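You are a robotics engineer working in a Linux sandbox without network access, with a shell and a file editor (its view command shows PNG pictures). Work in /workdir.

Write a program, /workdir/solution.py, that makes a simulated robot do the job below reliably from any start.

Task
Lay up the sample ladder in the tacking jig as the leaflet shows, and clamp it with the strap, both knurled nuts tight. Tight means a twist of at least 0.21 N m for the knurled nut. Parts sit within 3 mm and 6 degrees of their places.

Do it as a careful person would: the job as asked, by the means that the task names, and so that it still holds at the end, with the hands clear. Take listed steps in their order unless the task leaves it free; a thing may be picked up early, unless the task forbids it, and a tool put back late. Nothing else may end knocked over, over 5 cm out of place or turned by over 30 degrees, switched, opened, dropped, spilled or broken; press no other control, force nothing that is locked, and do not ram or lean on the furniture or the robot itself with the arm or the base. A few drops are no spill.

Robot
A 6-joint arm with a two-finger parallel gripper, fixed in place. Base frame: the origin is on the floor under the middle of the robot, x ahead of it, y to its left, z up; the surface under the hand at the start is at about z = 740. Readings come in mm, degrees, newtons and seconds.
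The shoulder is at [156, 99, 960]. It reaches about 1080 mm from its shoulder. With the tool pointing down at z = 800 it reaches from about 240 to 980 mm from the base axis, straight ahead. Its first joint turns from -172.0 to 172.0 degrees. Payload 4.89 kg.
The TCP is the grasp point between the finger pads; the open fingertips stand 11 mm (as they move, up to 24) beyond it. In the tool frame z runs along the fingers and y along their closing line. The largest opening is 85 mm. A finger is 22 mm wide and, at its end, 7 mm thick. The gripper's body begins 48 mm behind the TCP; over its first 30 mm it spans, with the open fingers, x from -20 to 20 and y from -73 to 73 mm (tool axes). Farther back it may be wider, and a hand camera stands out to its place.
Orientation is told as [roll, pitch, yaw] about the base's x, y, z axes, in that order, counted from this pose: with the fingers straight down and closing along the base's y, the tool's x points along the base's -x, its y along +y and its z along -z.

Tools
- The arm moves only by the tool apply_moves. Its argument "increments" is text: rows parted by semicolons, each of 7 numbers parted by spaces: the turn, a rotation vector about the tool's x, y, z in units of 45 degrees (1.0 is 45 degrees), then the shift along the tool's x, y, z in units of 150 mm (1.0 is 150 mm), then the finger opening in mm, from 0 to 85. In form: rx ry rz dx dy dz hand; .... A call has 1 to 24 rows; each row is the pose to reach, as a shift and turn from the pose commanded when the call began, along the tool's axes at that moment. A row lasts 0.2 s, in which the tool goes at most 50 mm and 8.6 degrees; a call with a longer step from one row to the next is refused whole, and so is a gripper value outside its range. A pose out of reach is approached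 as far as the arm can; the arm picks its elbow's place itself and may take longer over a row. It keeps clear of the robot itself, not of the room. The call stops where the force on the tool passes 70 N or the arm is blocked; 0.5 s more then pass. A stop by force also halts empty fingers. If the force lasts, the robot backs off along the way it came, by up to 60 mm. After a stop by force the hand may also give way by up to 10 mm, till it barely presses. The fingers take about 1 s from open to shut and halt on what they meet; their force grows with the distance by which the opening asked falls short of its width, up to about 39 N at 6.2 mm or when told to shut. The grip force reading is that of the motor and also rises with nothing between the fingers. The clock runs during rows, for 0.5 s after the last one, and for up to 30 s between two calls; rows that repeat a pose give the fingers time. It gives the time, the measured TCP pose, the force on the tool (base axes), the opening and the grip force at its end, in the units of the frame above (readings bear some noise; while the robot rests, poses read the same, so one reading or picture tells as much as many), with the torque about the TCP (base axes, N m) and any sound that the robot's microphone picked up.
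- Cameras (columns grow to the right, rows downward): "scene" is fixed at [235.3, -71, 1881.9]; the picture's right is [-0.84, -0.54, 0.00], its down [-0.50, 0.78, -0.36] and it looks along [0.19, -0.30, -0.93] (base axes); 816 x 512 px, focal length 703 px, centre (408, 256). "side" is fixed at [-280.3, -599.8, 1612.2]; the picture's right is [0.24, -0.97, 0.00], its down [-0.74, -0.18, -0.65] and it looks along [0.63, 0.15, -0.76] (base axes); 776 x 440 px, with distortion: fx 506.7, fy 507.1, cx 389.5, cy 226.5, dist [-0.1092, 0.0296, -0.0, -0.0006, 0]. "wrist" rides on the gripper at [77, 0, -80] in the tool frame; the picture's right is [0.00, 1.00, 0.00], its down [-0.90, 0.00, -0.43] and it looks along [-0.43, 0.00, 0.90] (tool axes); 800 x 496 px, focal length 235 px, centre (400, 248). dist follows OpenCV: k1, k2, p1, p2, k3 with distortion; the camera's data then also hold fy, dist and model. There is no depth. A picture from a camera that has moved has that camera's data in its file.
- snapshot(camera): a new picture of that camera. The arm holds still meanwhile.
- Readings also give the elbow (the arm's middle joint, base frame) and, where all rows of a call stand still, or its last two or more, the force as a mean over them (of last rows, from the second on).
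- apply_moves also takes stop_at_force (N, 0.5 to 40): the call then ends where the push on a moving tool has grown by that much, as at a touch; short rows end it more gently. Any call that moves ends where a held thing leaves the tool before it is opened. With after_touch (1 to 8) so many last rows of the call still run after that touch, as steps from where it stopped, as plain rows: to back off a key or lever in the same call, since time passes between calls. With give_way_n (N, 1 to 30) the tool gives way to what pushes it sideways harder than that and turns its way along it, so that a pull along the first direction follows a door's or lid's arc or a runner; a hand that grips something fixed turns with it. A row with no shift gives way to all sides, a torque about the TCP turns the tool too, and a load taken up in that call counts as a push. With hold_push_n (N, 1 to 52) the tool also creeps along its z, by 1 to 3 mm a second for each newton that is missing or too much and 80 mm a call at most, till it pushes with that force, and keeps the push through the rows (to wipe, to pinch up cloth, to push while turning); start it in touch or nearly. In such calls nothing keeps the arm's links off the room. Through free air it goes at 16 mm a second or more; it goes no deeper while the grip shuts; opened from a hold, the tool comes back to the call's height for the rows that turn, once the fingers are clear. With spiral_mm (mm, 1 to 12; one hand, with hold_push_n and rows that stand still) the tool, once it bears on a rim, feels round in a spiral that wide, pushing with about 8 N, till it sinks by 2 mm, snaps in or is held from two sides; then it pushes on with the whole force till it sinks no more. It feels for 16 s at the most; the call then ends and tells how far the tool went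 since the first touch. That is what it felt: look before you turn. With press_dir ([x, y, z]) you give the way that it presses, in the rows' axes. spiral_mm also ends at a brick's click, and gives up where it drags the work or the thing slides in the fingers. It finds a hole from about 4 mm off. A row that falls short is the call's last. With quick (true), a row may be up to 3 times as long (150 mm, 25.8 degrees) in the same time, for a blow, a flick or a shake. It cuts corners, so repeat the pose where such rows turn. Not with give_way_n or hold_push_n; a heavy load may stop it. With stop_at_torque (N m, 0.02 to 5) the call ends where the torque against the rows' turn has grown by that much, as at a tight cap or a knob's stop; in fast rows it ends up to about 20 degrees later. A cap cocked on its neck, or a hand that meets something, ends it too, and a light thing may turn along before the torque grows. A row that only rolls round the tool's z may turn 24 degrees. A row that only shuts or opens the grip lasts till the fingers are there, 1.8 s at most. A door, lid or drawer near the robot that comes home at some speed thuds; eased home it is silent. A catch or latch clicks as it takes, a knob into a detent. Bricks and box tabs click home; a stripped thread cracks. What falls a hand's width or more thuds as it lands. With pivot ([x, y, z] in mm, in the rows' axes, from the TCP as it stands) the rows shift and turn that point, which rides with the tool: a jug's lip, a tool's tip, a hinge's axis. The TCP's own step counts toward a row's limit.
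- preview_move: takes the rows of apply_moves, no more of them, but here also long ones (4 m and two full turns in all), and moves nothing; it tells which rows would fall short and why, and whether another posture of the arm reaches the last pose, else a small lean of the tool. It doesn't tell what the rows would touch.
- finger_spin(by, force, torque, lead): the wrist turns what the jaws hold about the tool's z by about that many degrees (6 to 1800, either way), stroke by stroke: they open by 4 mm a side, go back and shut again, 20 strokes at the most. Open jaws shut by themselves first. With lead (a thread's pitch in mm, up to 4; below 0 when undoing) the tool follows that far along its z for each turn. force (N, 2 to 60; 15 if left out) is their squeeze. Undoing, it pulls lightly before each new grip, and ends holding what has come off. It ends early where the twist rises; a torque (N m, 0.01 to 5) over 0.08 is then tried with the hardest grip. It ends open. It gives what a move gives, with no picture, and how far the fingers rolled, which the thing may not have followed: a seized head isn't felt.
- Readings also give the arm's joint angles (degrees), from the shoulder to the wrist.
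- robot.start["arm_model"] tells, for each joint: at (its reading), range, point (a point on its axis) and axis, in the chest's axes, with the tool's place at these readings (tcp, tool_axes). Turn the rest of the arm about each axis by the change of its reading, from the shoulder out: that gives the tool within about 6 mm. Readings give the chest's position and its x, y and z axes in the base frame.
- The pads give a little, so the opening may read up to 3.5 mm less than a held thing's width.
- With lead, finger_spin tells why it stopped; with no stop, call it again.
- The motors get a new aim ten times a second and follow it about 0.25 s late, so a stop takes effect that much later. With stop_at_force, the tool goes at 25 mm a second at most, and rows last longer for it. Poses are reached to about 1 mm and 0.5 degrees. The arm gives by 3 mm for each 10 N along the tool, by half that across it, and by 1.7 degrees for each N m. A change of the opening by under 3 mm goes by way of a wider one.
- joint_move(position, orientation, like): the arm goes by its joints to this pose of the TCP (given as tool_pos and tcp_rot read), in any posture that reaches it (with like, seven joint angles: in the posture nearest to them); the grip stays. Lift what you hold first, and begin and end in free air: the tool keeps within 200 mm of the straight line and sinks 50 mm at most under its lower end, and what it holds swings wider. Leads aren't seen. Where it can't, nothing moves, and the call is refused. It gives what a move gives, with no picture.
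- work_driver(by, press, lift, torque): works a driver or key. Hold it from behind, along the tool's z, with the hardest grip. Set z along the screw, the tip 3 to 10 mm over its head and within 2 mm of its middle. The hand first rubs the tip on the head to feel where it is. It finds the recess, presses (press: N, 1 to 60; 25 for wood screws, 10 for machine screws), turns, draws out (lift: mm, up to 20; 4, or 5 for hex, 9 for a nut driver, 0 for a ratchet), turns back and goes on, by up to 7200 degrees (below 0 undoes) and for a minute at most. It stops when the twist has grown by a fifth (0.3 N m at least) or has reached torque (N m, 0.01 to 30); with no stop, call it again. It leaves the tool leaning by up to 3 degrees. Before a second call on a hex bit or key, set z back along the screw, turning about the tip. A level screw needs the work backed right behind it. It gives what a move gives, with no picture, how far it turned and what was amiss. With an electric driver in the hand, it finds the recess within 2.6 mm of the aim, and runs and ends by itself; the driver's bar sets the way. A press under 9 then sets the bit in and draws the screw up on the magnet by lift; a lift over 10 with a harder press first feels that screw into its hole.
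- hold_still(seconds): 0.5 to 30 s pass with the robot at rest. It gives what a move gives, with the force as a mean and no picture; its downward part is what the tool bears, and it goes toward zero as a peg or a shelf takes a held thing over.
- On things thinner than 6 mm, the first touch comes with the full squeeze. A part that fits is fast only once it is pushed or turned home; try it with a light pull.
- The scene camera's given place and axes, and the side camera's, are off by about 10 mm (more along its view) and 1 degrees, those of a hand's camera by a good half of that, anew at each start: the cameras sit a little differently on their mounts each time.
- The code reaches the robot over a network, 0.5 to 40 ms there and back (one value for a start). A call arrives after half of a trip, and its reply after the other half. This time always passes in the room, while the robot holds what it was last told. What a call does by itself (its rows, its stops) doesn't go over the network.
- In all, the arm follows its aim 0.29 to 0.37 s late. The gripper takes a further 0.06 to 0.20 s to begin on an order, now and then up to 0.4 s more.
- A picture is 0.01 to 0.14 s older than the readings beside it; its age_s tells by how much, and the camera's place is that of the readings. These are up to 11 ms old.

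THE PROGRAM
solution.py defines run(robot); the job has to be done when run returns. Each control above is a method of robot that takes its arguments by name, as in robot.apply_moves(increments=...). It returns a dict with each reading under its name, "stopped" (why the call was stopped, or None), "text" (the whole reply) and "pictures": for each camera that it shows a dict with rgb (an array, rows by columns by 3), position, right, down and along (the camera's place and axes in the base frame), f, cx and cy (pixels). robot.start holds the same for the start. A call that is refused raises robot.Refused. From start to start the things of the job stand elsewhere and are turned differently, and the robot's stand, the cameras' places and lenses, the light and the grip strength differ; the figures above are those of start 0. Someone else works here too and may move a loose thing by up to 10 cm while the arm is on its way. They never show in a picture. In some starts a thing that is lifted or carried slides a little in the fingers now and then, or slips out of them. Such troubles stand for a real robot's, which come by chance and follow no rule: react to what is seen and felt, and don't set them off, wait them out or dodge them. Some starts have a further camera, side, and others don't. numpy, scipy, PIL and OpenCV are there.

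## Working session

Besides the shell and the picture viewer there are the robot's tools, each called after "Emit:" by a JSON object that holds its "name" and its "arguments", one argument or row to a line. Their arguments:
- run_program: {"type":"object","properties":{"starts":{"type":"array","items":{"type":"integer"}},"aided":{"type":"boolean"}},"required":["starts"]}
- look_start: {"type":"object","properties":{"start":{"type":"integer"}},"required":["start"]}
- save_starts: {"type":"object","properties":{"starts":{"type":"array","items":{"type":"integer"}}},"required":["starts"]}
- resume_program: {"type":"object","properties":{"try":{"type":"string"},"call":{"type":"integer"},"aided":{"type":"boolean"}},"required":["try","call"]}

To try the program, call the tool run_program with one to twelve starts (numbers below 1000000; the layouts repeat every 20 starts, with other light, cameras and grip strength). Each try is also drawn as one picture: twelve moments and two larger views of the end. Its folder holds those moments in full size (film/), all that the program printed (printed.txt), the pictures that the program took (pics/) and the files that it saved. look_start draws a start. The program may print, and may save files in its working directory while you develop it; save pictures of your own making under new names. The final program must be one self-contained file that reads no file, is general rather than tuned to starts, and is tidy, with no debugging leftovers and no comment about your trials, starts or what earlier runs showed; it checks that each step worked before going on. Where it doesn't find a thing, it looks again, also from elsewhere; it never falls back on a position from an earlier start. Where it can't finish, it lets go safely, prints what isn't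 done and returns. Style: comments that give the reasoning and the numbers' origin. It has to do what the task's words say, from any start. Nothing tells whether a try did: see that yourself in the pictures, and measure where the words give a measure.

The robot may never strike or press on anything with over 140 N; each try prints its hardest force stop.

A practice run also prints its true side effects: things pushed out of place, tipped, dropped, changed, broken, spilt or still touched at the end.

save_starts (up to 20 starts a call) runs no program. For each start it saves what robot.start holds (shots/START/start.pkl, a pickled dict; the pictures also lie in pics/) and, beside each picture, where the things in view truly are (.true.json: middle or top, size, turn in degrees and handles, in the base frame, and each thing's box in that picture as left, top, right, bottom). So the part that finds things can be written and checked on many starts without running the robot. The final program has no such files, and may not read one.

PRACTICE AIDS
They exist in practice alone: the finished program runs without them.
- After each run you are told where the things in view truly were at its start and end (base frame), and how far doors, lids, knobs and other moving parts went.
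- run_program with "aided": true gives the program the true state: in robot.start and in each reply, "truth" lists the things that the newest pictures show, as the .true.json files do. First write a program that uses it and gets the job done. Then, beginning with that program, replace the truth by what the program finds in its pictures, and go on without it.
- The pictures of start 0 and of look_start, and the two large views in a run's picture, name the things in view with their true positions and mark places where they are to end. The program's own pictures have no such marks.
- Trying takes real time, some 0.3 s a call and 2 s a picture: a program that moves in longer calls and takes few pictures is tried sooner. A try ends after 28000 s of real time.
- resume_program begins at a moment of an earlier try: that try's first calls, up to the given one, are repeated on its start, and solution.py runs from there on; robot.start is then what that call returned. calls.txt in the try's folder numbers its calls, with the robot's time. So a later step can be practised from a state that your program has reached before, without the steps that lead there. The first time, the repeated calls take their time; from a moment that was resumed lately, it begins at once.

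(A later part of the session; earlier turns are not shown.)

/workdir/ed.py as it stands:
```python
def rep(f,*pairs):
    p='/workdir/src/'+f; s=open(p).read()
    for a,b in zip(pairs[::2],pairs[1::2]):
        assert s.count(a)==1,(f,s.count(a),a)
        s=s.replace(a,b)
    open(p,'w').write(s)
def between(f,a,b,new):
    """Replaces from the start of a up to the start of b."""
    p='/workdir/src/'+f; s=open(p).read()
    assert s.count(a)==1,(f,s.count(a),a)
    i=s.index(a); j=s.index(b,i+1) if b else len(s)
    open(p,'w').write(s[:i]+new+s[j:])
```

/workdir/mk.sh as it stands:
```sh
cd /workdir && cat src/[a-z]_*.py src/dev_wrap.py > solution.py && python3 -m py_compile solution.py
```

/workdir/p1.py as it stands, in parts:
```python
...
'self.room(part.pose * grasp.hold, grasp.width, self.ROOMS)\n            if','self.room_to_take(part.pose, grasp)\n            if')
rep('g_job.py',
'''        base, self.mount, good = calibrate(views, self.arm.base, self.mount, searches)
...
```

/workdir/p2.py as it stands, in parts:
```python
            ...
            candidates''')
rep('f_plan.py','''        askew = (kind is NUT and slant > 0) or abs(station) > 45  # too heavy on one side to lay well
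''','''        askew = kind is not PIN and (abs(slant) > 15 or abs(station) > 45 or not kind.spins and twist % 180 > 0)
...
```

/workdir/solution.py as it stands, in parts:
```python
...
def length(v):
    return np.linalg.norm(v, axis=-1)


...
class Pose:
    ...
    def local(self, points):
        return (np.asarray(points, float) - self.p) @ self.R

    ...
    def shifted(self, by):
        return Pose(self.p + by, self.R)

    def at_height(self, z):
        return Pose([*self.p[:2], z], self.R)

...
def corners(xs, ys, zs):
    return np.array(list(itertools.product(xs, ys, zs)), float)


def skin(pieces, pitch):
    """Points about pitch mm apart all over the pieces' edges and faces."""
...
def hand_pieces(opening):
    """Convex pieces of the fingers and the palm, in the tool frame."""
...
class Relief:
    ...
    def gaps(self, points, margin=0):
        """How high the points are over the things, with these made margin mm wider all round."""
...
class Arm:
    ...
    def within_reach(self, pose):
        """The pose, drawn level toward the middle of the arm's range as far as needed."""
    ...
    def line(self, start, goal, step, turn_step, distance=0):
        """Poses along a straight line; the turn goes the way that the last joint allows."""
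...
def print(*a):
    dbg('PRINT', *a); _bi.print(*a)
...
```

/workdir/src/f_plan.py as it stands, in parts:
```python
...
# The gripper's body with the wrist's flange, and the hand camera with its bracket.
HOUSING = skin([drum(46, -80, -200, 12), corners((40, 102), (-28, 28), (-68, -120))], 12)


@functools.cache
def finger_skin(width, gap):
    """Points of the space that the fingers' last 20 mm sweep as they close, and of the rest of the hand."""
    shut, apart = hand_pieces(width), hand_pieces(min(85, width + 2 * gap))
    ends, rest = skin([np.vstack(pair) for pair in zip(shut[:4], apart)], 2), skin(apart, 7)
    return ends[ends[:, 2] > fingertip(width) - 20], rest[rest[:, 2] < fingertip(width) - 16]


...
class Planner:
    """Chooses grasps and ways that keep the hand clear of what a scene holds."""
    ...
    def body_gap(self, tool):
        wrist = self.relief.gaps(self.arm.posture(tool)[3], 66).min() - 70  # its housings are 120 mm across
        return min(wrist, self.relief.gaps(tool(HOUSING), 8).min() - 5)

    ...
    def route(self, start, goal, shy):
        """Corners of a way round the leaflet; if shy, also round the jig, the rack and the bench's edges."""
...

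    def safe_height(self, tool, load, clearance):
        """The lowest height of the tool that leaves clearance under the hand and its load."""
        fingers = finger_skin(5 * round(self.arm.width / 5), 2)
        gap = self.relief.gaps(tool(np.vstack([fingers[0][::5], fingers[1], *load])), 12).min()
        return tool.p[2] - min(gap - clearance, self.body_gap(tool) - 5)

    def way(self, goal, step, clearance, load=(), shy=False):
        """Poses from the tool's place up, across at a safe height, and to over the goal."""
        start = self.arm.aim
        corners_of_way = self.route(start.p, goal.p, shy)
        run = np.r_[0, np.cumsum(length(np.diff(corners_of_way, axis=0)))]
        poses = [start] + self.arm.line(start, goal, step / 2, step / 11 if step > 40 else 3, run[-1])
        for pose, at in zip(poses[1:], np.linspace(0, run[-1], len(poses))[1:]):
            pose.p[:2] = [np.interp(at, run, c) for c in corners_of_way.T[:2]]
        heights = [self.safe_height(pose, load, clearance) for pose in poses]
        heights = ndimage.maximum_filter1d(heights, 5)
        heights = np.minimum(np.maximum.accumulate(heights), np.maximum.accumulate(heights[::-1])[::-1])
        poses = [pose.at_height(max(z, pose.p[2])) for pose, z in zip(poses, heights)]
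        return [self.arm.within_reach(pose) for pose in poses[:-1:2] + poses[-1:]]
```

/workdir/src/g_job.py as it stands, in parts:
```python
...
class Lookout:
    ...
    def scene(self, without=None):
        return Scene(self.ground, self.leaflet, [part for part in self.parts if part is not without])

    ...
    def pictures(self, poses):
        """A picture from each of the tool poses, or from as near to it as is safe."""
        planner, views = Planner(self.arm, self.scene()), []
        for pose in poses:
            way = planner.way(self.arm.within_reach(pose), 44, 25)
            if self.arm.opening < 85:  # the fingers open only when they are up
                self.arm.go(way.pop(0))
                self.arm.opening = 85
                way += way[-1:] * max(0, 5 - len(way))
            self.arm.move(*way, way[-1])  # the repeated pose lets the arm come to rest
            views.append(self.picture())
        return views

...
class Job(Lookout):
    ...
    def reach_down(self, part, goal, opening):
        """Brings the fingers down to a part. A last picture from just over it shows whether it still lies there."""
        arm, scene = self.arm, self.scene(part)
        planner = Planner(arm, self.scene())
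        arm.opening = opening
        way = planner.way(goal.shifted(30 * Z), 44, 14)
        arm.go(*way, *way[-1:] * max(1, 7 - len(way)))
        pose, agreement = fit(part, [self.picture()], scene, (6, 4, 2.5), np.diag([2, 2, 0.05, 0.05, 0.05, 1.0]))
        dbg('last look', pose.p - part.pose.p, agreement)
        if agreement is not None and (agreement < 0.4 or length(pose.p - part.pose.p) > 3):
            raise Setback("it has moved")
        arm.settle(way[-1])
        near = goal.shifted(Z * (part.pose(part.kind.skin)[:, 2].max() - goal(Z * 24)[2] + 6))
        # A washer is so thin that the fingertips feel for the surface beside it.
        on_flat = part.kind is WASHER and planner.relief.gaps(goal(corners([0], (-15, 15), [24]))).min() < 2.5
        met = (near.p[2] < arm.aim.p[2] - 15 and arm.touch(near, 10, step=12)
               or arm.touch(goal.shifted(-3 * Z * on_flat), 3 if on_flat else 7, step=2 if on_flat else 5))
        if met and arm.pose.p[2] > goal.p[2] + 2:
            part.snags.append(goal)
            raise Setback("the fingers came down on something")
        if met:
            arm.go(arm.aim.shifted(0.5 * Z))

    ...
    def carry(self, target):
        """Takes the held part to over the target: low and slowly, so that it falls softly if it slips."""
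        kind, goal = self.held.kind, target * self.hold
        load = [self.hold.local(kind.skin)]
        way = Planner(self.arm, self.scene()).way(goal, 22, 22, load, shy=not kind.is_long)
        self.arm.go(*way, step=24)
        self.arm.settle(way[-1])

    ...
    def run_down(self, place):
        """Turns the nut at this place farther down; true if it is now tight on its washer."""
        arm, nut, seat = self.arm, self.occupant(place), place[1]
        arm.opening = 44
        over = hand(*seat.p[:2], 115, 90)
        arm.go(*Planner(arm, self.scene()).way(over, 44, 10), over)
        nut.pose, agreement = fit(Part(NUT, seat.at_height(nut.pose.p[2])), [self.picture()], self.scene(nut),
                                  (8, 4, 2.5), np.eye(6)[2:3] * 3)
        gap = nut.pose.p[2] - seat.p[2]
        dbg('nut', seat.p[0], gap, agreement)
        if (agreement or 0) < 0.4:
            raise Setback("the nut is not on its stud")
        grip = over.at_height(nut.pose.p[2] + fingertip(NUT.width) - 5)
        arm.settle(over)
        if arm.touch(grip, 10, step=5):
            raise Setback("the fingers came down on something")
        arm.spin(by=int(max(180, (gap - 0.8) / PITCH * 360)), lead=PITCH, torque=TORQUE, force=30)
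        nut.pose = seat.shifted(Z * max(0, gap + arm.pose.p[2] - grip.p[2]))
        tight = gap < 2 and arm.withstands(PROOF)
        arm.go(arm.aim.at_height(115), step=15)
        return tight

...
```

View /tmp/a.png

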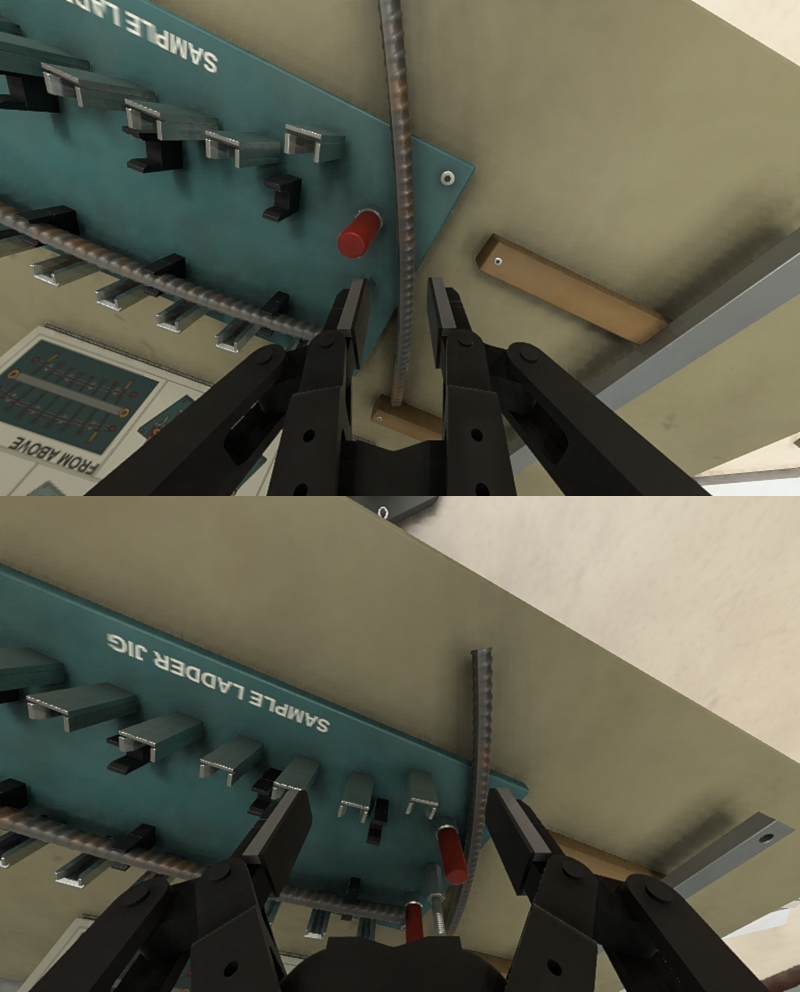

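```bash
cd /workdir && cp -r src bak/src_016 && python3 - <<'E'
from ed import *
rep('f_plan.py',
'''corners((40, 102), (-28, 28), (-68, -120))], 12)
''','''corners((40, 102), (-28, 28), (-68, -120))], 12)
# Empty fingers may open or shut on the way, and their tips come forward as they shut.
SWEEP = skin([piece for opening in range(5, 86, 20) for piece in hand_pieces(opening)], 8)
''')
between('f_plan.py','    def safe_height','    def way(','''    def safe_height(self, tool, points, clearance):
        """The lowest height of the tool that leaves clearance under these points of the tool frame."""
        return tool.p[2] - min(self.relief.gaps(tool(points), 12).min() - clearance, self.body_gap(tool) - 5)

''')
between('f_plan.py','    def way(',None,'''    def way(self, goal, load=None):
        """Poses from the tool's place up, across at a safe height, and to over the goal.

        load: the points of a held part. It is carried at half speed and with room to slide down a little.
        """
        start, step, turn_step, clearance, points = self.arm.aim, 22, 4, 14, SWEEP
        if load is not None:
            pads, rest = finger_skin(5 * round(self.arm.width / 5), 2)
            step, turn_step, clearance, points = 11, 3, 22, np.vstack([pads[::5], rest, load])
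        corners_of_way = self.route(start.p, goal.p, shy=load is not None and np.ptp(load, axis=0).max() < 60)
        run = np.r_[0, np.cumsum(length(np.diff(corners_of_way, axis=0)))]
        poses = [start] + self.arm.line(start, goal, step, turn_step, run[-1])  # two for each row
        for pose, at in zip(poses[1:], np.linspace(0, run[-1], len(poses))[1:]):
            pose.p[:2] = [np.interp(at, run, c) for c in corners_of_way.T[:2]]
        heights = ndimage.maximum_filter1d([self.safe_height(pose, points, clearance) for pose in poses], 5)
        heights = np.minimum(np.maximum.accumulate(heights), np.maximum.accumulate(heights[::-1])[::-1])
        poses = [pose.at_height(max(z, pose.p[2])) for pose, z in zip(poses, heights)]
        return [self.arm.within_reach(pose) for pose in poses[:-1:2] + poses[-1:]]
''')
rep('g_job.py','planner.way(self.arm.within_reach(pose), 44, 25)','planner.way(self.arm.within_reach(pose))',
'planner.way(goal.shifted(30 * Z), 44, 14)','planner.way(goal.shifted(30 * Z))',
'''        kind, goal = self.held.kind, target * self.hold
        load = [self.hold.local(kind.skin)]
        way = Planner(self.arm, self.scene()).way(goal, 22, 22, load, shy=not kind.is_long)
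''','''        way = Planner(self.arm, self.scene()).way(target * self.hold, self.hold.local(self.held.kind.skin))
''',
'.way(over, 44, 10)','.way(over)')
E
sh mk.sh; grep -n "\.way(" src/*.py t*.py | head -20; python3 -c "
import solution as S
print(len(S.SWEEP), S.SWEEP[:,2].max())"; ls runs/016_start17; cat src/d_view.py
```

```text
src/g_job.py:62:            way = planner.way(self.arm.within_reach(pose))
src/g_job.py:217:        way = planner.way(goal.shifted(30 * Z))
src/g_job.py:272:        way = Planner(self.arm, self.scene()).way(target * self.hold, self.hold.local(self.held.kind.skin))
src/g_job.py:468:        arm.go(*Planner(arm, self.scene()).way(over), over)
1092 24.21637397119396
cal.pkl
calls.txt
film
film.png
log.txt
pics
printed.txt
rec.pkl
solution.py

# ------------------------------------------------------------------ pictures

# The hand camera's nominal mount in the tool frame, from the robot's data sheet.
MOUNT = Pose([77, 0, -80], turn(-Y * 25.5) @ turn(Z * 90))


def sample(image, pixels, outside=0.0):
    """The image's values at these pixel places, interpolated."""
    at = np.asarray(pixels, np.float32).reshape(-1, 2)
    padded = np.resize(at, (len(at) // 1024 + 1, 1024, 2))
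    values = cv2.remap(image, padded, None, cv2.INTER_LINEAR, borderValue=(outside,) * 3)
    return values.reshape(-1, *image.shape[2:])[:len(at)].reshape(pixels.shape[:-1] + image.shape[2:])


def lattice(x_range, y_range, z, pitch):
    """Points of a level grid; rows run along y and columns along x."""
    x, y = np.meshgrid(*(np.arange(a, b + pitch / 2, pitch) for a, b in (x_range, y_range)))
    return np.stack([x, y, np.full_like(x, z, float)], -1)


def peak_offset(before, at, after):
    """Where the parabola through three samples peaks, from the middle one."""
    return np.clip(0.5 * (before - after) / np.minimum(before - 2 * at + after, -1e-9), -1, 1)


def ramp(values, low, high):
    return np.clip((values - low) / (high - low), 0, 1)


class View:
    """A picture and the place of its camera in the work frame."""

    def __init__(self, picture, arm=None):
        self.rgb = np.asarray(picture["rgb"], np.uint8)
        self.size = self.rgb.shape[:2]
        self.focal = picture["f"]
        self.centre = np.array([picture["cx"], picture["cy"]]) - 0.5
        R = Rotation.from_matrix(np.transpose([picture[k] for k in ("right", "down", "along")]))
        self.camera = Pose(picture["position"], R.as_matrix())
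        self.bench_tint, self.colours = (0, 0), {}
        if arm:
            # The picture's axes have more digits than the tool's angles.
            self.tool_in_base = Pose(arm.in_base.p, self.camera.R @ MOUNT.R.T)
            self.opening = arm.width

    def place(self, base, mount):
        self.tool = base * self.tool_in_base
        self.camera = self.tool * mount
        return self

    def project(self, points):
        seen = self.camera.local(points)
        return seen[..., :2] / np.maximum(seen[..., 2:], 1) * self.focal + self.centre

    def rays(self, pixels):
        slope = (np.asarray(pixels, float) - self.centre) / self.focal
        return unit(slope @ self.camera.R[:, :2].T + self.camera.R[:, 2])

    def on_level(self, pixels, z):
        ray = self.rays(pixels)
        return self.camera.p + ray * (z - self.camera.p[2]) / np.minimum(ray[..., 2:], -1e-3)

    def outline(self, points):
        """Outline of the points' convex hull, cut off 10 mm before the lens; in 1/8 pixels."""
        depth = self.camera.local(points)[:, 2] - 10
        ahead = depth > 0
        if not ahead.any():
            return None
        if not ahead.all():
            share = (depth[ahead, None] / (depth[ahead, None] - depth[~ahead]))[..., None]
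            cuts = points[ahead, None] * (1 - share) + points[~ahead] * share
            points = np.vstack([points[ahead], cuts.reshape(-1, 3)])
        return cv2.convexHull(np.round(self.project(points) * 8).astype(np.int32))

    def paint(self, image, hulls, value, grow=0):
        for points in hulls:
            outline = self.outline(points)
            if outline is not None:
                cv2.fillConvexPoly(image, outline, value, shift=3)
                if grow:
                    cv2.polylines(image, [outline], True, value, 2 * grow, shift=3)
        return image

    def covered_by(self, hulls, grow=0):
        return self.paint(np.zeros(self.size, np.uint8), hulls, 1, grow) > 0

    def behind_hand(self, grow):
        return self.covered_by([self.tool(piece) for piece in hand_pieces(self.opening)], grow)

    def tint(self):
        """log(red / green) and log(green / blue), which shadows leave as they are."""
        red, green, blue = cv2.split(np.log(cv2.GaussianBlur(np.float32(self.rgb), (0, 0), 0.7) + 4))
        return red - green - self.bench_tint[0], green - blue - self.bench_tint[1]

    def shows(self, colour):
        """How much each pixel looks like the colour, from 0 to 1.

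        Against the bench's tint, steel reads about (-0.05, -0.2), rust up to (0.25, 0),
        the plate (-0.35, -0.2), wood (0.15, 0.13), paper (-0.02, -0.1), brass and
        yellow paint (0.2, 0.7) and red paint (1.0, -0.2).
        """
        if not self.colours:
            warm, gold = self.tint()
            light = self.rgb[..., 1] / np.float32(np.percentile(self.rgb[:300:4, ::4, 1], 70) + 1)
            red = ramp(warm - np.maximum(gold, 0) / 2, 0.35, 0.6)
            yellow = ramp(gold, 0.25, 0.45) * (1 - red)
            steel = np.minimum(ramp(warm - gold, 0.04, 0.13), ramp(warm, -0.18, -0.1)) * (1 - red)
            wood = self.covered_by(WOOD, 2)
            steel[wood] = np.minimum(steel[wood], ramp(gold[wood], -0.04, -0.14))
            maps = {"red": red, "yellow": yellow, "steel": steel,
                    "steel or yellow": np.maximum(steel, yellow),
                    "bright steel": steel * ramp(light, 0.5, 0.75),
                    "dark steel": steel * ramp(light, 0.85, 0.6),
                    "paper": ramp(gold, -0.03, -0.08)}
            self.colours = {name: np.uint8(255 * image) for name, image in maps.items()}
        return self.colours[colour] / np.float32(255)


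# ------------------------------------------------------------ finding the jig

def teal_patch(view, z):
    """Middle, sides and yaw of the largest teal patch, as if it lay at height z."""
    red, green, blue = cv2.split(np.log(cv2.GaussianBlur(view.rgb, (0, 0), 1.2) + np.float32(4)))
    teal = (green - red > 0.16) & (blue - red > 0.1) & (blue - green < 0.16) & (green > 3)
    teal = cv2.morphologyEx(teal.astype(np.uint8), cv2.MORPH_CLOSE, np.ones((5, 5)))
    outlines = cv2.findContours(teal, cv2.RETR_EXTERNAL, cv2.CHAIN_APPROX_NONE)[0]
    outlines = [view.on_level(o[:, 0], z)[:, :2].astype(np.float32) for o in outlines if len(o) > 80]
    outlines = [o for o in outlines if length(o.mean(0)) < 1200 and np.ptp(o, axis=0).max() < 700]
    if not outlines:
        return None
    middle, sides, yaw = cv2.minAreaRect(max(outlines, key=cv2.contourArea))
    return np.array(middle), sorted(sides), yaw + 90 * (sides[0] < sides[1])


def find_ring(view, centre, radii, search):
    """Pixel of a bright level ring's middle within search mm of centre, or None."""
    pitch, half = 0.25 if search < 6 else 0.5, radii[1] + 2
    radius = length(lattice((-half, half), (-half, half), 0, pitch))
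    pattern = cv2.GaussianBlur(np.float32((radius > radii[0]) & (radius < radii[1])), (0, 0), 0.5 / pitch)
    window = (-half - search, half + search)
    # Steel stands out from the teal plate best in the red channel.
    patch = sample(np.float32(view.rgb[..., 0]), view.project(centre + lattice(window, window, 0, pitch)))
    match = cv2.matchTemplate(patch, pattern, cv2.TM_CCOEFF_NORMED)
    row, col = np.unravel_index(match.argmax(), match.shape)
    if match[row, col] < 0.62 or min(row, col) < 1 or max(row, col) > len(match) - 2:
        return None
    at = [col + peak_offset(*match[row, col - 1:col + 2]), row + peak_offset(*match[row - 1:row + 2, col])]
    return view.project(centre + [*(np.array(at) * pitch - search), 0])


def sight_rings(views, search):
    sightings = []
    for view in views:
        hidden = np.float32(view.behind_hand(22))
        for centre, radii in RINGS:
            if sample(hidden, view.project(centre + circle(radii[1] + 2, 0, 4)), 1).max() == 0:
                pixel = find_ring(view, centre, radii, search)
                if pixel is not None:
                    sightings.append((view, centre, pixel))
    return sightings


def calibrate(views, base, mount, searches):
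    """Fits the jig's place and the camera's mount to the rings seen.

    Returns both, and how uncertain the jig's place is (mm), by the sightings that agree.
    """
    for search in searches:
        sightings = sight_rings([view.place(base, mount) for view in views], search)
        if len(sightings) < 3:
            return base, mount, np.inf

        def misfit(x):
            frames = flat(*x[:4]) * base, mount.varied(x[4:])
            errors = [view.place(*frames).project(centre) - pixel for view, centre, pixel in sightings]
            off = MOUNT.inverse() * frames[1]  # said to be some 6 mm and 0.6 degrees
            return np.r_[np.ravel(errors), off.p / 60, turn_vector(off.R) / 3, x[2] / 100]

        fit = least_squares(misfit, np.zeros(10), loss="soft_l1", f_scale=0.3, x_scale="jac")
        fit = least_squares(misfit, fit.x, loss="cauchy", f_scale=0.4, x_scale="jac")
        base, mount = flat(*fit.x[:4]) * base, mount.varied(fit.x[4:])
    for view in views:
        view.place(base, mount)
    variances = np.linalg.inv(fit.jac.T @ fit.jac + 1e-6 * np.eye(10)).diagonal()
    return base, mount, 0.3 * np.sqrt(variances[:3].max())  # a sighting is good to 0.3 pixels


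def bench_tint(views):
    """The tint of the bare bench round the jig; it takes out the light's and the camera's cast."""
    lanes = corners(np.linspace(-220, 220, 23), (-190, -160, 150), [0])
    readings = []
    for view in views:
        pixels = view.project(lanes)
        free = sample(np.float32(view.behind_hand(8)), pixels, 1) == 0
        readings += list(sample(np.dstack(view.tint()), pixels)[free] + view.bench_tint)
    return tuple(map(float, np.median(readings, axis=0)))
```

```bash
cd /workdir && cat src/e_see.py; free -g | head -2; nproc
```

```text
# ---------------------------------------------------------- finding the parts

class Scene:
    """What stands on the bench besides the part that is being dealt with."""

    def __init__(self, ground, leaflet, parts):
        self.ground, self.leaflet, self.parts = ground, leaflet, parts
        self.relief = Relief([piece for part in parts for piece in part.pieces], ground)
        self.masks = {}

    def including(self, part):
        return Scene(self.ground, self.leaflet, self.parts + [part])

    def drop(self, part):
        """How far the part is from resting on something."""
        return self.relief.gaps(part.pose(part.kind.skin), 2).min()

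    def mask(self, view, kind):
        """1 where the picture can tell nothing about a part of this kind."""
        if (view, kind) not in self.masks:
            hidden = view.behind_hand(3) | view.covered_by(self.leaflet, 3)
            words = set(kind.colour.split())
            alike = [piece for part in self.parts for piece in part.pieces
                     if words & set(part.kind.colour.split()) and (kind, part.kind) != (WASHER, STRAP)]
            if kind not in (PIN, NUT):  # the fittings, floor and wall are grey too
                alike += FITTINGS + [PLATE if kind is LEAFLET else LETTERING]
                alike += WOOD * bool(kind.bend)  # and the curved bars' rust is as brown as wood
                hidden |= ~view.covered_by([corners(BENCH_X, BENCH_Y, [0]) * 0.99])
            self.masks[view, kind] = hidden | view.covered_by(alike, 1)
        return np.float32(self.masks[view, kind])


def silhouette(view, pieces):
    """Points on the outline of the pieces, 2.5 pixels apart, and its normals in the picture."""
    points, normals = [np.zeros((0, 3))], [np.zeros((0, 2))]
    for piece in pieces:
        pixels = view.project(piece)
        if view.camera.local(piece)[:, 2].min() < 20 or (abs(pixels / view.centre - 1) > 1.1).any(1).all():
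            continue
        order = cv2.convexHull(np.float32(pixels), returnPoints=False)[:, 0]
        order = np.r_[order, order[0]]
        sides = np.diff(pixels[order], axis=0)
        run = np.r_[0, np.cumsum(length(sides))]
        stops = np.arange(1, run[-1], 2.5)
        points.append(np.column_stack([np.interp(stops, run, c) for c in piece[order].T]))
        normals.append(unit(sides[np.searchsorted(run, stops) - 1]) @ [[0, -1], [1, 0]])
    return np.vstack(points), np.vstack(normals)


def visible_outline(view, part, scene):
    body = [part.pose(piece) for piece in part.kind.body]
    points, normals = silhouette(view, body)
    if not len(points):
        return points, normals
    pixels, mask = view.project(points), scene.mask(view, part.kind)
    sight = view.camera.p - points
    on_the_way = points[:, None] + unit(sight)[:, None] * np.arange(4, 80, 3)[:, None]
    keep = ((sample(np.float32(view.covered_by(body)), pixels + 2 * normals) < 0.5)
            & (sample(mask, pixels + 2.5 * normals, 1) + sample(mask, pixels - normals, 1) == 0)
            & (scene.relief.gaps(on_the_way).min(1) > 0) & (length(sight) < 420))
    if part.kind.is_long:  # where its pieces join there is no edge across it
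        lengthwise = unit(view.project(points + part.pose.R[:, 0]) - pixels)
        keep &= (abs((lengthwise * normals).sum(1)) < 0.03 + 250 * part.kind.bend) | part.is_end(points)
    if part.kind.is_long and part.kind.is_round:  # a cut end mirrors the bench when seen face on
        outward = np.sign(part.pose.local(points)[:, :1]) * part.pose.R[:, 0]
        keep &= ~part.is_end(points) | ((unit(sight) * outward).sum(1) < 0.2)
    if part.kind.bend:  # the dark undersides of these merge with their shadows
        keep &= (view.rays(pixels + normals) - view.rays(pixels))[:, 2] * view.focal > -0.1
    return points[keep], normals[keep]


def find_edges(view, colour, pixels, normals, reach):
    """Along each normal: how far off the colour ends, and how clearly (0 to 1)."""
    offsets = np.arange(-reach - 3, reach + 3.1, 0.5)
    at = pixels[:, None] + offsets[:, None] * normals[:, None]
    drop = ndimage.correlate1d(sample(view.shows(colour), at), np.repeat([0.25, 0, -0.25], [4, 3, 4]))
    # The colour tells which edge is the part's; the steepest slope tells just where it is.
    # It is capped so that the flank of a highlight doesn't win.
    slope = ndimage.gaussian_filter1d(length(np.gradient(sample(np.float32(view.rgb), at), axis=1)), 1)
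    strength = slope / (slope + 6) * np.clip(drop, 0, 0.85)
    rows, best = np.arange(len(at)), 6 + (strength / (1 + (offsets / reach) ** 2))[:, 6:-6].argmax(1)
    shift = peak_offset(*(strength[rows, best + i] for i in (-1, 0, 1)))
    return offsets[best] + shift / 2, drop[rows, best]


def fit(part, views, scene, reaches=(6, 4, 2.5), freedom=np.eye(6) * 5):
    """Lays the part's outline on the edges in the pictures.

    The rows of freedom are the shifts and turns (mm, degrees) by which it may be off.
    Returns its pose, and the share of the outline that is borne out (None if none is in sight).
    """
    kind, total, pose = part.kind, np.zeros(len(freedom)), part.pose
    for reach in reaches:
        slopes, misses, clear, zone = [], [], [], []
        for view in views:
            now = Part(kind, pose)
            points, normals = visible_outline(view, now, scene)
            if len(points):
                pixels = view.project(points)
                miss, drop = find_edges(view, kind.colour, pixels, normals, reach)
                by_shift = np.column_stack([((view.project(points + e) - pixels) * normals).sum(1)
                                            for e in (X, Y, Z)])
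                slopes.append(np.c_[by_shift, np.radians(np.cross(points - pose.p, by_shift))] @ freedom.T)
                misses.append(miss)
                clear.append(drop > 0.3)
                along = pose.local(points)[:, 0]
                zone.append(np.sign(along) * (abs(along) > kind.half - 15) * (1 + now.is_end(points)))
        if sum(map(len, misses)) < 12:
            return part.pose, None
        slopes, misses, clear, zone = map(np.concatenate, (slopes, misses, clear, zone))
        step = np.zeros(len(freedom))
        for scale in np.geomspace(reach, reach / 4, 5):
            weighted = slopes.T * clear / (1 + ((misses - slopes @ step) / scale) ** 2) ** 2
            step = np.linalg.solve(weighted @ slopes + np.eye(len(step)), weighted @ misses - total)
        total += step
        pose = Pose(part.pose.p + total @ freedom[:, :3], turn(total @ freedom[:, 3:]) @ part.pose.R)
    good = clear & (abs(misses - slopes @ step) < 1.5)
    # Bars are told apart by their length, so each end that is in sight has to agree too.
    ends = [clear[zone == end] for end in (-2, -1, 1, 2) if kind.is_long and (zone == end).sum() >= 8]
    return pose, min([good.mean()] + [seen.mean() + 0.25 for seen in ends])


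def squared(kind, pose):
    """The pose with a round part's arbitrary spin, and tilts within the noise, taken out."""
    along = pose.R @ kind.axis
    if kind is WASHER and along[2] < 0:
        along = -along
    if abs(along[2]) > np.cos(np.radians(12 if kind is WASHER else 8)):
        along = Z * np.sign(along[2])
    elif abs(along[2]) * kind.half < 1.3:
        along = unit(along * [1, 1, 0])
    level = unit(np.cross(Z, along)) if abs(along[2]) < 1 else Y
    if not kind.spins:  # the way a curved bar bulges counts
        own = unit(np.cross(np.cross(along, pose.R[:, 1]), along))
        level = level * np.sign(level @ own) if abs(level @ own) > np.cos(np.radians(12)) else own
    R = axes_from(along, level)
    R = R if kind.axis is Z else R @ turn(-Y * 90)
    return Pose(pose.p + (pose.R - R) @ kind.core.mean(0), R)


def face_nut(pose, views, scene):
    """The nut's pose with its collar on the right side.

    Along a radius the brightness varies by under 5 % on its plain face, and by over 24 % round the collar.
    """
    evidence = 0
    for view in views:
        sight = pose.local(view.camera.p)
        side = np.sign(sight[2])
        rings = view.project(pose([circle(radius, side * 5.75, 24) for radius in range(7, 13)]))
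        if angle(sight, side * Z) < 70 and sample(scene.mask(view, NUT), rings, 1).max() == 0:
            unevenness = np.median(np.ptp(np.log(sample(np.float32(view.rgb[..., 1]), rings) + 4), axis=0))
            evidence += side * max(0.13 - unevenness, -0.13) / length(sight) ** 4  # far pictures are blurred
    return pose if evidence >= 0 else pose * Pose(R=turn(180 * X))


def measure(part, views, scene):
    """Like fit, and uses that parts mostly stand upright or lie level, on top of what bears them."""
    kind = part.kind
    pose, agreement = fit(part, views, scene, (8, 6, 4, 2.5))
    if not kind.is_long and agreement is not None:
        standing = Part(kind, Pose(pose.p, turn(-90 * Y * (kind is PIN))))
        standing = fit(standing, views, scene, (8, 6, 4, 2.5), np.eye(6)[:3] * 5)
        if (standing[1] or 0) > agreement - 0.08:
            pose, agreement = standing
    if (agreement or 0) < 0.4:
        return pose, agreement
    pose = squared(kind, face_nut(pose, views, scene) if kind is NUT else pose)
    if kind is not PIN:
        gap = FLOORS.gaps(pose(kind.skin), -3).min()
        if -5 < gap < 2:
            settled = Part(kind, pose.shifted(-gap * Z))
            pose = fit(settled, views, scene, (3, 2.5), np.eye(6)[[0, 1, 5]] * 2)[0]
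    return pose, agreement


class Volume:
    """For each spot over a patch of the bench: how many pictures see it, and in a kind's colour."""

    PITCH = np.array([2.0, 2, 4])

    def __init__(self, kind, views, scene, x_range, y_range, top):
        self.kind, self.relief, self.corner = kind, scene.relief, np.array([x_range[0], y_range[0], 0])
        columns, rows, levels = (([x_range[1], y_range[1], top] - self.corner) // self.PITCH + 1).astype(int)
        self.votes = np.zeros((levels, rows, columns, 2), np.float32)
        for view in views:
            seeing = 1 - scene.mask(view, kind)
            seeing *= view.covered_by([view.camera.p * [1, 1, 0] + circle(1.6 * view.camera.p[2], 0)])
            image = np.dstack([seeing * view.shows(kind.colour), seeing])
            lens = np.c_[np.eye(3, 2) * view.focal, [*view.centre, 1]] @ view.camera.R.T
            for level, votes in enumerate(self.votes):
                origin = self.corner + level * self.PITCH * Z - view.camera.p
                plane = lens @ np.column_stack([self.PITCH * X, self.PITCH * Y, origin])
                ahead = plane[2, 0] * np.arange(columns) + plane[2, 1] * np.arange(rows)[:, None] > -plane[2, 2]
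                warped = cv2.warpPerspective(image, plane, (columns, rows),
                                             flags=cv2.INTER_LINEAR | cv2.WARP_INVERSE_MAP)
                cv2.accumulate(warped, votes, np.uint8(ahead))

    def share(self, points):
        """The share of the sightings of these points (the last axis but one) that show the colour."""
        index = np.round((points - self.corner) / self.PITCH).astype(int)
        votes = self.votes.reshape(-1, 2)[np.ravel_multi_index(index.T[::-1], self.votes.shape[:3], "clip").T]
        weight = np.minimum(votes[..., 1], 2) / 2  # it takes two pictures to tell a spot's height
        shares = votes[..., 0] / np.maximum(votes[..., 1], 2)
        return (weight * shares).mean(-1) / (0.85 * weight.mean(-1) + 0.15)

    def score(self, p, R):
        core, halo = (p[:, None] + points @ R.transpose(0, 2, 1) for points in (self.kind.core, self.kind.halo))
        # Parts neither sink into the bench nor float; a pin's core is 14 mm over its tip.
        astray = np.maximum(-core[..., 2].min(1), self.relief.gaps(core, 4).min(1) - 16)
        return self.share(core) - 0.7 * self.share(halo) - 0.03 * np.maximum(astray, 0)

    def climb(self, p, R, steps, random):
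        """The poses, each improved by random steps in its own axes; the best first."""
        scores = self.score(p, R)
        for scale in np.geomspace(1, 0.15, 70):
            six = random.normal(size=(len(p), 6)) * (random.random((len(p), 6)) < 0.4) * steps * scale
            new_p = p + (R @ six[:, :3, None])[..., 0]
            new_R = R @ Rotation.from_rotvec(six[:, 3:], degrees=True).as_matrix()
            new_scores = self.score(new_p, new_R)
            better = new_scores > scores
            p[better], R[better], scores[better] = new_p[better], new_R[better], new_scores[better]
        return [(scores[i], Pose(p[i], R[i])) for i in np.argsort(-scores)]

    def guesses(self, random):
        """Likely poses: the part is laid through random pairs of spots of its colour."""
        kind = self.kind
        coloured = self.votes[..., 0] > 0.7 * np.maximum(self.votes[..., 1], 2)
        spots = np.argwhere(coloured)[:, ::-1] * self.PITCH + self.corner
        if len(spots) < 8:
            return []
        a, b = spots[random.integers(len(spots), size=(2, 300000))]
        apart = length(a - b)
        fitting = np.flatnonzero((apart > 0.9 * kind.half) & (apart < 2 * kind.half))[:60000]
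        a, b, apart = a[fitting], b[fitting], apart[fitting]
        joined = self.share(a[:, None] + np.linspace(0.1, 0.9, 7)[:, None] * (b - a)[:, None]) > 0.5
        if not joined.any():
            return []
        pick = random.choice(np.flatnonzero(joined), 8000)
        way = unit(b - a)[pick]
        p = (a + b)[pick] / 2 + way * ((kind.half - apart[pick] / 2) * random.uniform(-1, 1, len(pick)))[:, None]
        rolls = random.choice([0.01, 1 if kind in (NUT, THICK, THIN) else 0.1], (len(p), 1))
        up = Z + rolls * random.normal(size=p.shape)
        across = unit(np.cross(up, way))
        R = np.stack([way, across, np.cross(way, across)], -1)
        p += across * -kind.core[:, 1].mean()
        # Only the best few of each neighbourhood go on, so that one part can't crowd out another.
        order = np.argsort(-self.score(p, R))
        cells = np.c_[p[order, :2] // 12, order % 3]
        order = order[np.sort(np.unique(cells, axis=0, return_index=True)[1])[:250]]
        sway = np.degrees(4 / kind.half)
        return self.climb(p[order], R[order], [3 + kind.half / 12, 3, 4, 15, sway, sway], random)


def seen_as(colour, points, views, hidden):
    """How much the points show the colour, in the pictures where hidden(view) leaves them free."""
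    sightings = []
    for view in views:
        pixels = view.project(points[length(points - view.camera.p) < 380])
        if len(pixels):
            sightings += list(sample(view.shows(colour), pixels)[sample(hidden(view), pixels, 1) < 0.3])
    return sum(sightings) / (len(sightings) + len(points) / 2)


def point_pin(pose, views, scene):
    """The pin's pose with its steel tip at the right end."""
    def hidden(view):
        return scene.mask(view, SHORT) + cv2.dilate(view.shows("red"), np.ones((7, 7)))

    def evidence(way):
        tip = way(corners((-26, -24, -22), (-2, 0, 2), (-2, 2)))
        # Under the body the tip doesn't show, but it lifts the body off what it stands on.
        room_below = ramp(FLOORS.gaps(tip, -3).min(), -4, 0)
        return seen_as("steel", tip, views, hidden) + 0.6 * max(0, way.R[2, 0]) ** 3 * (2 * room_below - 1)

    return max(pose, pose * flat(0, 0, 0, 180), key=evidence)


def has_yellow_ends(part, views, scene):
    ends = [part.pose(np.outer(part.kind.half - np.arange(4, 16, 2), side * X)) for side in (-1, 1)]
    return all(seen_as("yellow", end, views, lambda view: scene.mask(view, NUT)) > 0.2 for end in ends)


def search(kind, wanted, views, scene, x_range, y_range, random, hints=()):
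    """Up to the wanted number of parts of a kind, besides those that the scene holds.

    The hints are poses that are worth a look in any case.
    """
    tried, candidates, found = [], [], []
    volume = Volume(kind, views, scene, x_range, y_range, 84)
    hints = [(volume.share(pose(kind.core)), pose) for pose in hints]
    for score, guess in [hint for hint in hints if hint[0] > 0.35] + volume.guesses(random):
        part = Part(kind, guess)
        rivals = [other for other in tried if part.overlaps(other)]
        if score < 0.35 or len(tried) > 3 * wanted + 8:
            break
        if len(rivals) > 3 or any(part.offset(other.pose) < 7 for other in rivals):
            continue
        if any(agreement > 0.85 and part.overlaps(other) for _, agreement, other in candidates):
            continue
        tried.append(part)
        pose, agreement = measure(part, views, scene)
        dbg('  cand', kind.name, score, guess.p, pose.p, agreement)
        if (agreement or 0) > 0.55 and (kind is not LONG or has_yellow_ends(Part(kind, pose), views, scene)):
            candidates.append((score, agreement, Part(kind, pose)))
    for _, _, part in sorted(candidates, key=lambda candidate: -sum(candidate[:2])):
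        if len(found) < wanted and not any(map(part.overlaps, scene.parts)):
            if kind is PIN:
                part.pose = point_pin(part.pose, views, scene)
            if scene.drop(part) < 6 and (fit(part, views, scene, [2.5])[1] or 0) > 0.5:
                found.append(part)
                scene = scene.including(part)
    return found


def find_leaflet(views, scene, random):
    volume = Volume(LEAFLET, views, scene, BENCH_X, (100, BENCH_Y[1]), 0)
    p = random.uniform([-380, 130, 0], [380, 400, 0], (8000, 3))
    R = Rotation.from_euler("z", random.uniform(-45, 45, (len(p), 1)), degrees=True).as_matrix()
    best = np.argsort(-volume.score(p, R))[:60]
    score, pose = volume.climb(p[best], R[best], [20, 8, 0, 0, 0, 3], random)[0]
    if score < 0.6:
        return None
    return Part(LEAFLET, fit(Part(LEAFLET, pose), views, scene, (8, 5, 3), np.eye(6)[[0, 1, 5]] * 5)[0])
               total        used        free      shared  buff/cache   available
Mem:               3           0           3           0           0           3
2
```

Emit:
{"name": "run_program", "arguments": {
  "starts": [7,9,10,12],
  "aided": true
}}

```text
start 7: the program ran to its end; ended at 1410 s after 703 calls; force stops 0; side effects: none; picture: runs/017_start7/film.png
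truly, at the start (base frame, mm): thick curved bar middle [998.0, -24.0, 747.0], turned 134.0 degrees; thin curved bar middle [900.0, -154.0, 764.0], turned -45.0 degrees; long end bar middle [349.0, -514.0, 764.0], turned -135.0 degrees; short cross bar middle [303.0, -472.0, 764.0], turned -135.0 degrees; short cross bar middle [323.0, -496.0, 764.0], turned -135.0 degrees; short cross bar middle [371.0, -536.0, 764.0], turned -135.0 degrees; short cross bar middle [391.0, -560.0, 764.0], turned -135.0 degrees; short cross bar middle [432.0, -606.0, 764.0], turned -135.0 degrees; short cross bar middle [458.0, -623.0, 764.0], turned -135.0 degrees; long end bar middle [412.0, -582.0, 764.0], turned -135.0 degrees; stop pin middle [373.0, -733.0, 763.0], turned -143.0 degrees; stop pin middle [437.0, -345.0, 763.0], turned 173.0 degrees; stop pin middle [723.0, -676.0, 763.0], turned -34.0 degrees; stop pin middle [623.0, -610.0, 763.0], turned 146.0 degrees; hold-down strap middle [975.0, -78.0, 763.0], turned -45.0 degrees; clamp washer middle [547.0, -614.0, 759.0], turned -135.0 degrees
truly, at the end (base frame, mm): thick curved bar middle [702.0, -375.0, 771.0], turned -135.0 degrees; thin curved bar middle [630.0, -305.0, 772.0], turned -135.0 degrees; long end bar middle [771.0, -230.0, 782.0], turned 144.0 degrees; short cross bar middle [590.0, -418.0, 782.0], turned 129.0 degrees; short cross bar middle [622.0, -390.0, 782.0], turned 131.0 degrees; short cross bar middle [656.0, -362.0, 782.0], turned 134.0 degrees; short cross bar middle [716.0, -298.0, 782.0], turned -42.0 degrees; short cross bar middle [686.0, -330.0, 782.0], turned 136.0 degrees; short cross bar middle [744.0, -264.0, 782.0], turned 141.0 degrees; long end bar middle [555.0, -445.0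, 782.0], turned -54.0 degrees; stop pin middle [497.0, -425.0, 776.0], turned -143.0 degrees; stop pin middle [750.0, -171.0, 776.0], turned 173.0 degrees; stop pin middle [554.0, -507.0, 776.0], turned -41.0 degrees; stop pin middle [832.0, -228.0, 776.0], turned 147.0 degrees; hold-down strap middle [661.0, -336.0, 791.0], turned -135.0 degrees; clamp washer middle [799.0, -197.0, 798.0], turned -145.0 degrees
Setback with a short cross bar: stopped in row 15: the held thing left the tool; the commanded pose is now the measured one
The ladder is laid up and clamped.

start 9: the program ran to its end; ended at 1434 s after 704 calls; force stops 0; side effects: none; picture: runs/017_start9/film.png
truly, at the start (base frame, mm): thick curved bar middle [829.0, -83.0, 765.0], turned -45.0 degrees; thin curved bar middle [739.0, -170.0, 758.0], turned 138.0 degrees; long end bar middle [243.0, -479.0, 764.0], turned -135.0 degrees; short cross bar middle [197.0, -437.0, 764.0], turned -135.0 degrees; short cross bar middle [216.0, -461.0, 764.0], turned -135.0 degrees; short cross bar middle [264.0, -501.0, 764.0], turned -135.0 degrees; short cross bar middle [284.0, -525.0, 764.0], turned -135.0 degrees; short cross bar middle [326.0, -571.0, 764.0], turned -135.0 degrees; short cross bar middle [352.0, -588.0, 764.0], turned -135.0 degrees; long end bar middle [306.0, -547.0, 764.0], turned -135.0 degrees; stop pin middle [295.0, -778.0, 763.0], turned -172.0 degrees; stop pin middle [322.0, -326.0, 763.0], turned -18.0 degrees; stop pin middle [402.0, -784.0, 763.0], turned -149.0 degrees; stop pin middle [218.0, -687.0, 763.0], turned 127.0 degrees; hold-down strap middle [869.0, -43.0, 763.0], turned -45.0 degrees; clamp washer middle [441.0, -579.0, 759.0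], turned -135.0 degrees
truly, at the end (base frame, mm): thick curved bar middle [594.0, -340.0, 771.0], turned -135.0 degrees; thin curved bar middle [525.0, -269.0, 772.0], turned -135.0 degrees; long end bar middle [448.0, -410.0, 782.0], turned 126.0 degrees; short cross bar middle [484.0, -384.0, 782.0], turned 129.0 degrees; short cross bar middle [518.0, -356.0, 782.0], turned 131.0 degrees; short cross bar middle [550.0, -326.0, 782.0], turned 134.0 degrees; short cross bar middle [609.0, -262.0, 782.0], turned 139.0 degrees; short cross bar middle [580.0, -296.0, 782.0], turned -44.0 degrees; short cross bar middle [638.0, -230.0, 782.0], turned 141.0 degrees; long end bar middle [663.0, -195.0, 782.0], turned 144.0 degrees; stop pin middle [448.0, -472.0, 776.0], turned -172.0 degrees; stop pin middle [645.0, -136.0, 776.0], turned -17.0 degrees; stop pin middle [727.0, -193.0, 776.0], turned -148.0 degrees; stop pin middle [391.0, -390.0, 776.0], turned 128.0 degrees; hold-down strap middle [555.0, -301.0, 790.0], turned -135.0 degrees; clamp washer middle [694.0, -163.0, 797.0], turned -135.0 degrees
Not done: a stop pin is not in its place

start 10: the program ran to its end; ended at 1356 s after 870 calls; force stops 0; side effects: none; picture: runs/017_start10/film.png
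truly, at the start (base frame, mm): thick curved bar middle [987.0, -29.0, 747.0], turned -48.0 degrees; thin curved bar middle [829.0, -154.0, 764.0], turned -45.0 degrees; long end bar middle [278.0, -514.0, 764.0], turned -135.0 degrees; short cross bar middle [232.0, -472.0, 764.0], turned -135.0 degrees; short cross bar middle [252.0, -496.0, 764.0], turned -135.0 degrees; short cross bar middle [300.0, -536.0, 764.0], turned -135.0 degrees; short cross bar middle [320.0, -560.0, 764.0], turned -135.0 degrees; short cross bar middle [362.0, -606.0, 764.0], turned -135.0 degrees; short cross bar middle [388.0, -624.0, 764.0], turned -135.0 degrees; long end bar middle [342.0, -582.0, 764.0], turned -135.0 degrees; stop pin middle [542.0, -585.0, 763.0], turned -156.0 degrees; stop pin middle [469.0, -807.0, 763.0], turned 67.0 degrees; stop pin middle [585.0, -679.0, 763.0], turned 101.0 degrees; stop pin middle [637.0, -718.0, 763.0], turned -70.0 degrees; hold-down strap middle [904.0, -78.0, 763.0], turned -45.0 degrees; clamp washer middle [476.0, -614.0, 759.0], turned -135.0 degrees
truly, at the end (base frame, mm): thick curved bar middle [631.0, -375.0, 771.0], turned -135.0 degrees; thin curved bar middle [559.0, -306.0, 772.0], turned -135.0 degrees; long end bar middle [485.0, -445.0, 782.0], turned -54.0 degrees; short cross bar middle [520.0, -419.0, 782.0], turned -51.0 degrees; short cross bar middle [552.0, -389.0, 782.0], turned -49.0 degrees; short cross bar middle [585.0, -361.0, 782.0], turned 134.0 degrees; short cross bar middle [645.0, -298.0, 782.0], turned -41.0 degrees; short cross bar middle [615.0, -330.0, 782.0], turned -44.0 degrees; short cross bar middle [674.0, -264.0, 782.0], turned -39.0 degrees; long end bar middle [700.0, -229.0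, 782.0], turned -36.0 degrees; stop pin middle [679.0, -171.0, 776.0], turned -156.0 degrees; stop pin middle [483.0, -507.0, 776.0], turned 76.0 degrees; stop pin middle [762.0, -229.0, 776.0], turned 101.0 degrees; stop pin middle [426.0, -425.0, 776.0], turned -69.0 degrees; hold-down strap middle [590.0, -336.0, 791.0], turned -135.0 degrees; clamp washer middle [728.0, -198.0, 798.0], turned -135.0 degrees
Setback with a thick curved bar: it has moved
Setback with a knurled nut: stopped in row 20: the held thing left the tool; the commanded pose is now the measured one
Stopped: no knurled nut could be brought to its place
Not done: a knurled nut is not in its place; the nuts are not tight

start 12: the program ran to its end; ended at 1299 s after 639 calls; force stops 0; side effects: none; picture: runs/017_start12/film.png
truly, at the start (base frame, mm): thick curved bar middle [829.0, -224.0, 765.0], turned -45.0 degrees; thin curved bar middle [794.0, -260.0, 764.0], turned -45.0 degrees; long end bar middle [243.0, -620.0, 764.0], turned -135.0 degrees; short cross bar middle [197.0, -578.0, 764.0], turned -135.0 degrees; short cross bar middle [218.0, -601.0, 764.0], turned -134.0 degrees; short cross bar middle [265.0, -642.0, 764.0], turned -135.0 degrees; short cross bar middle [285.0, -666.0, 764.0], turned -135.0 degrees; short cross bar middle [326.0, -712.0, 764.0], turned -135.0 degrees; short cross bar middle [352.0, -730.0, 764.0], turned -135.0 degrees; long end bar middle [306.0, -688.0, 764.0], turned -135.0 degrees; stop pin middle [327.0, -423.0, 763.0], turned -20.0 degrees; stop pin middle [542.0, -751.0, 763.0], turned 110.0 degrees; stop pin middle [537.0, -671.0, 763.0], turned -133.0 degrees; stop pin middle [434.0, -654.0, 763.0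], turned 133.0 degrees; hold-down strap middle [869.0, -184.0, 763.0], turned -45.0 degrees; clamp washer middle [441.0, -720.0, 759.0], turned -135.0 degrees
truly, at the end (base frame, mm): thick curved bar middle [595.0, -481.0, 771.0], turned -135.0 degrees; thin curved bar middle [524.0, -412.0, 772.0], turned -135.0 degrees; long end bar middle [449.0, -550.0, 782.0], turned 126.0 degrees; short cross bar middle [484.0, -524.0, 782.0], turned -51.0 degrees; short cross bar middle [518.0, -496.0, 782.0], turned -49.0 degrees; short cross bar middle [549.0, -466.0, 782.0], turned 134.0 degrees; short cross bar middle [610.0, -404.0, 782.0], turned -41.0 degrees; short cross bar middle [580.0, -436.0, 782.0], turned -44.0 degrees; short cross bar middle [638.0, -370.0, 782.0], turned 141.0 degrees; long end bar middle [664.0, -335.0, 782.0], turned 144.0 degrees; stop pin middle [645.0, -277.0, 776.0], turned -20.0 degrees; stop pin middle [448.0, -613.0, 776.0], turned 110.0 degrees; stop pin middle [727.0, -334.0, 776.0], turned -133.0 degrees; stop pin middle [391.0, -531.0, 776.0], turned 133.0 degrees; hold-down strap middle [555.0, -442.0, 790.0], turned -135.0 degrees; clamp washer middle [693.0, -304.0, 797.0], turned -135.0 degrees
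The ladder is laid up and clamped.
```

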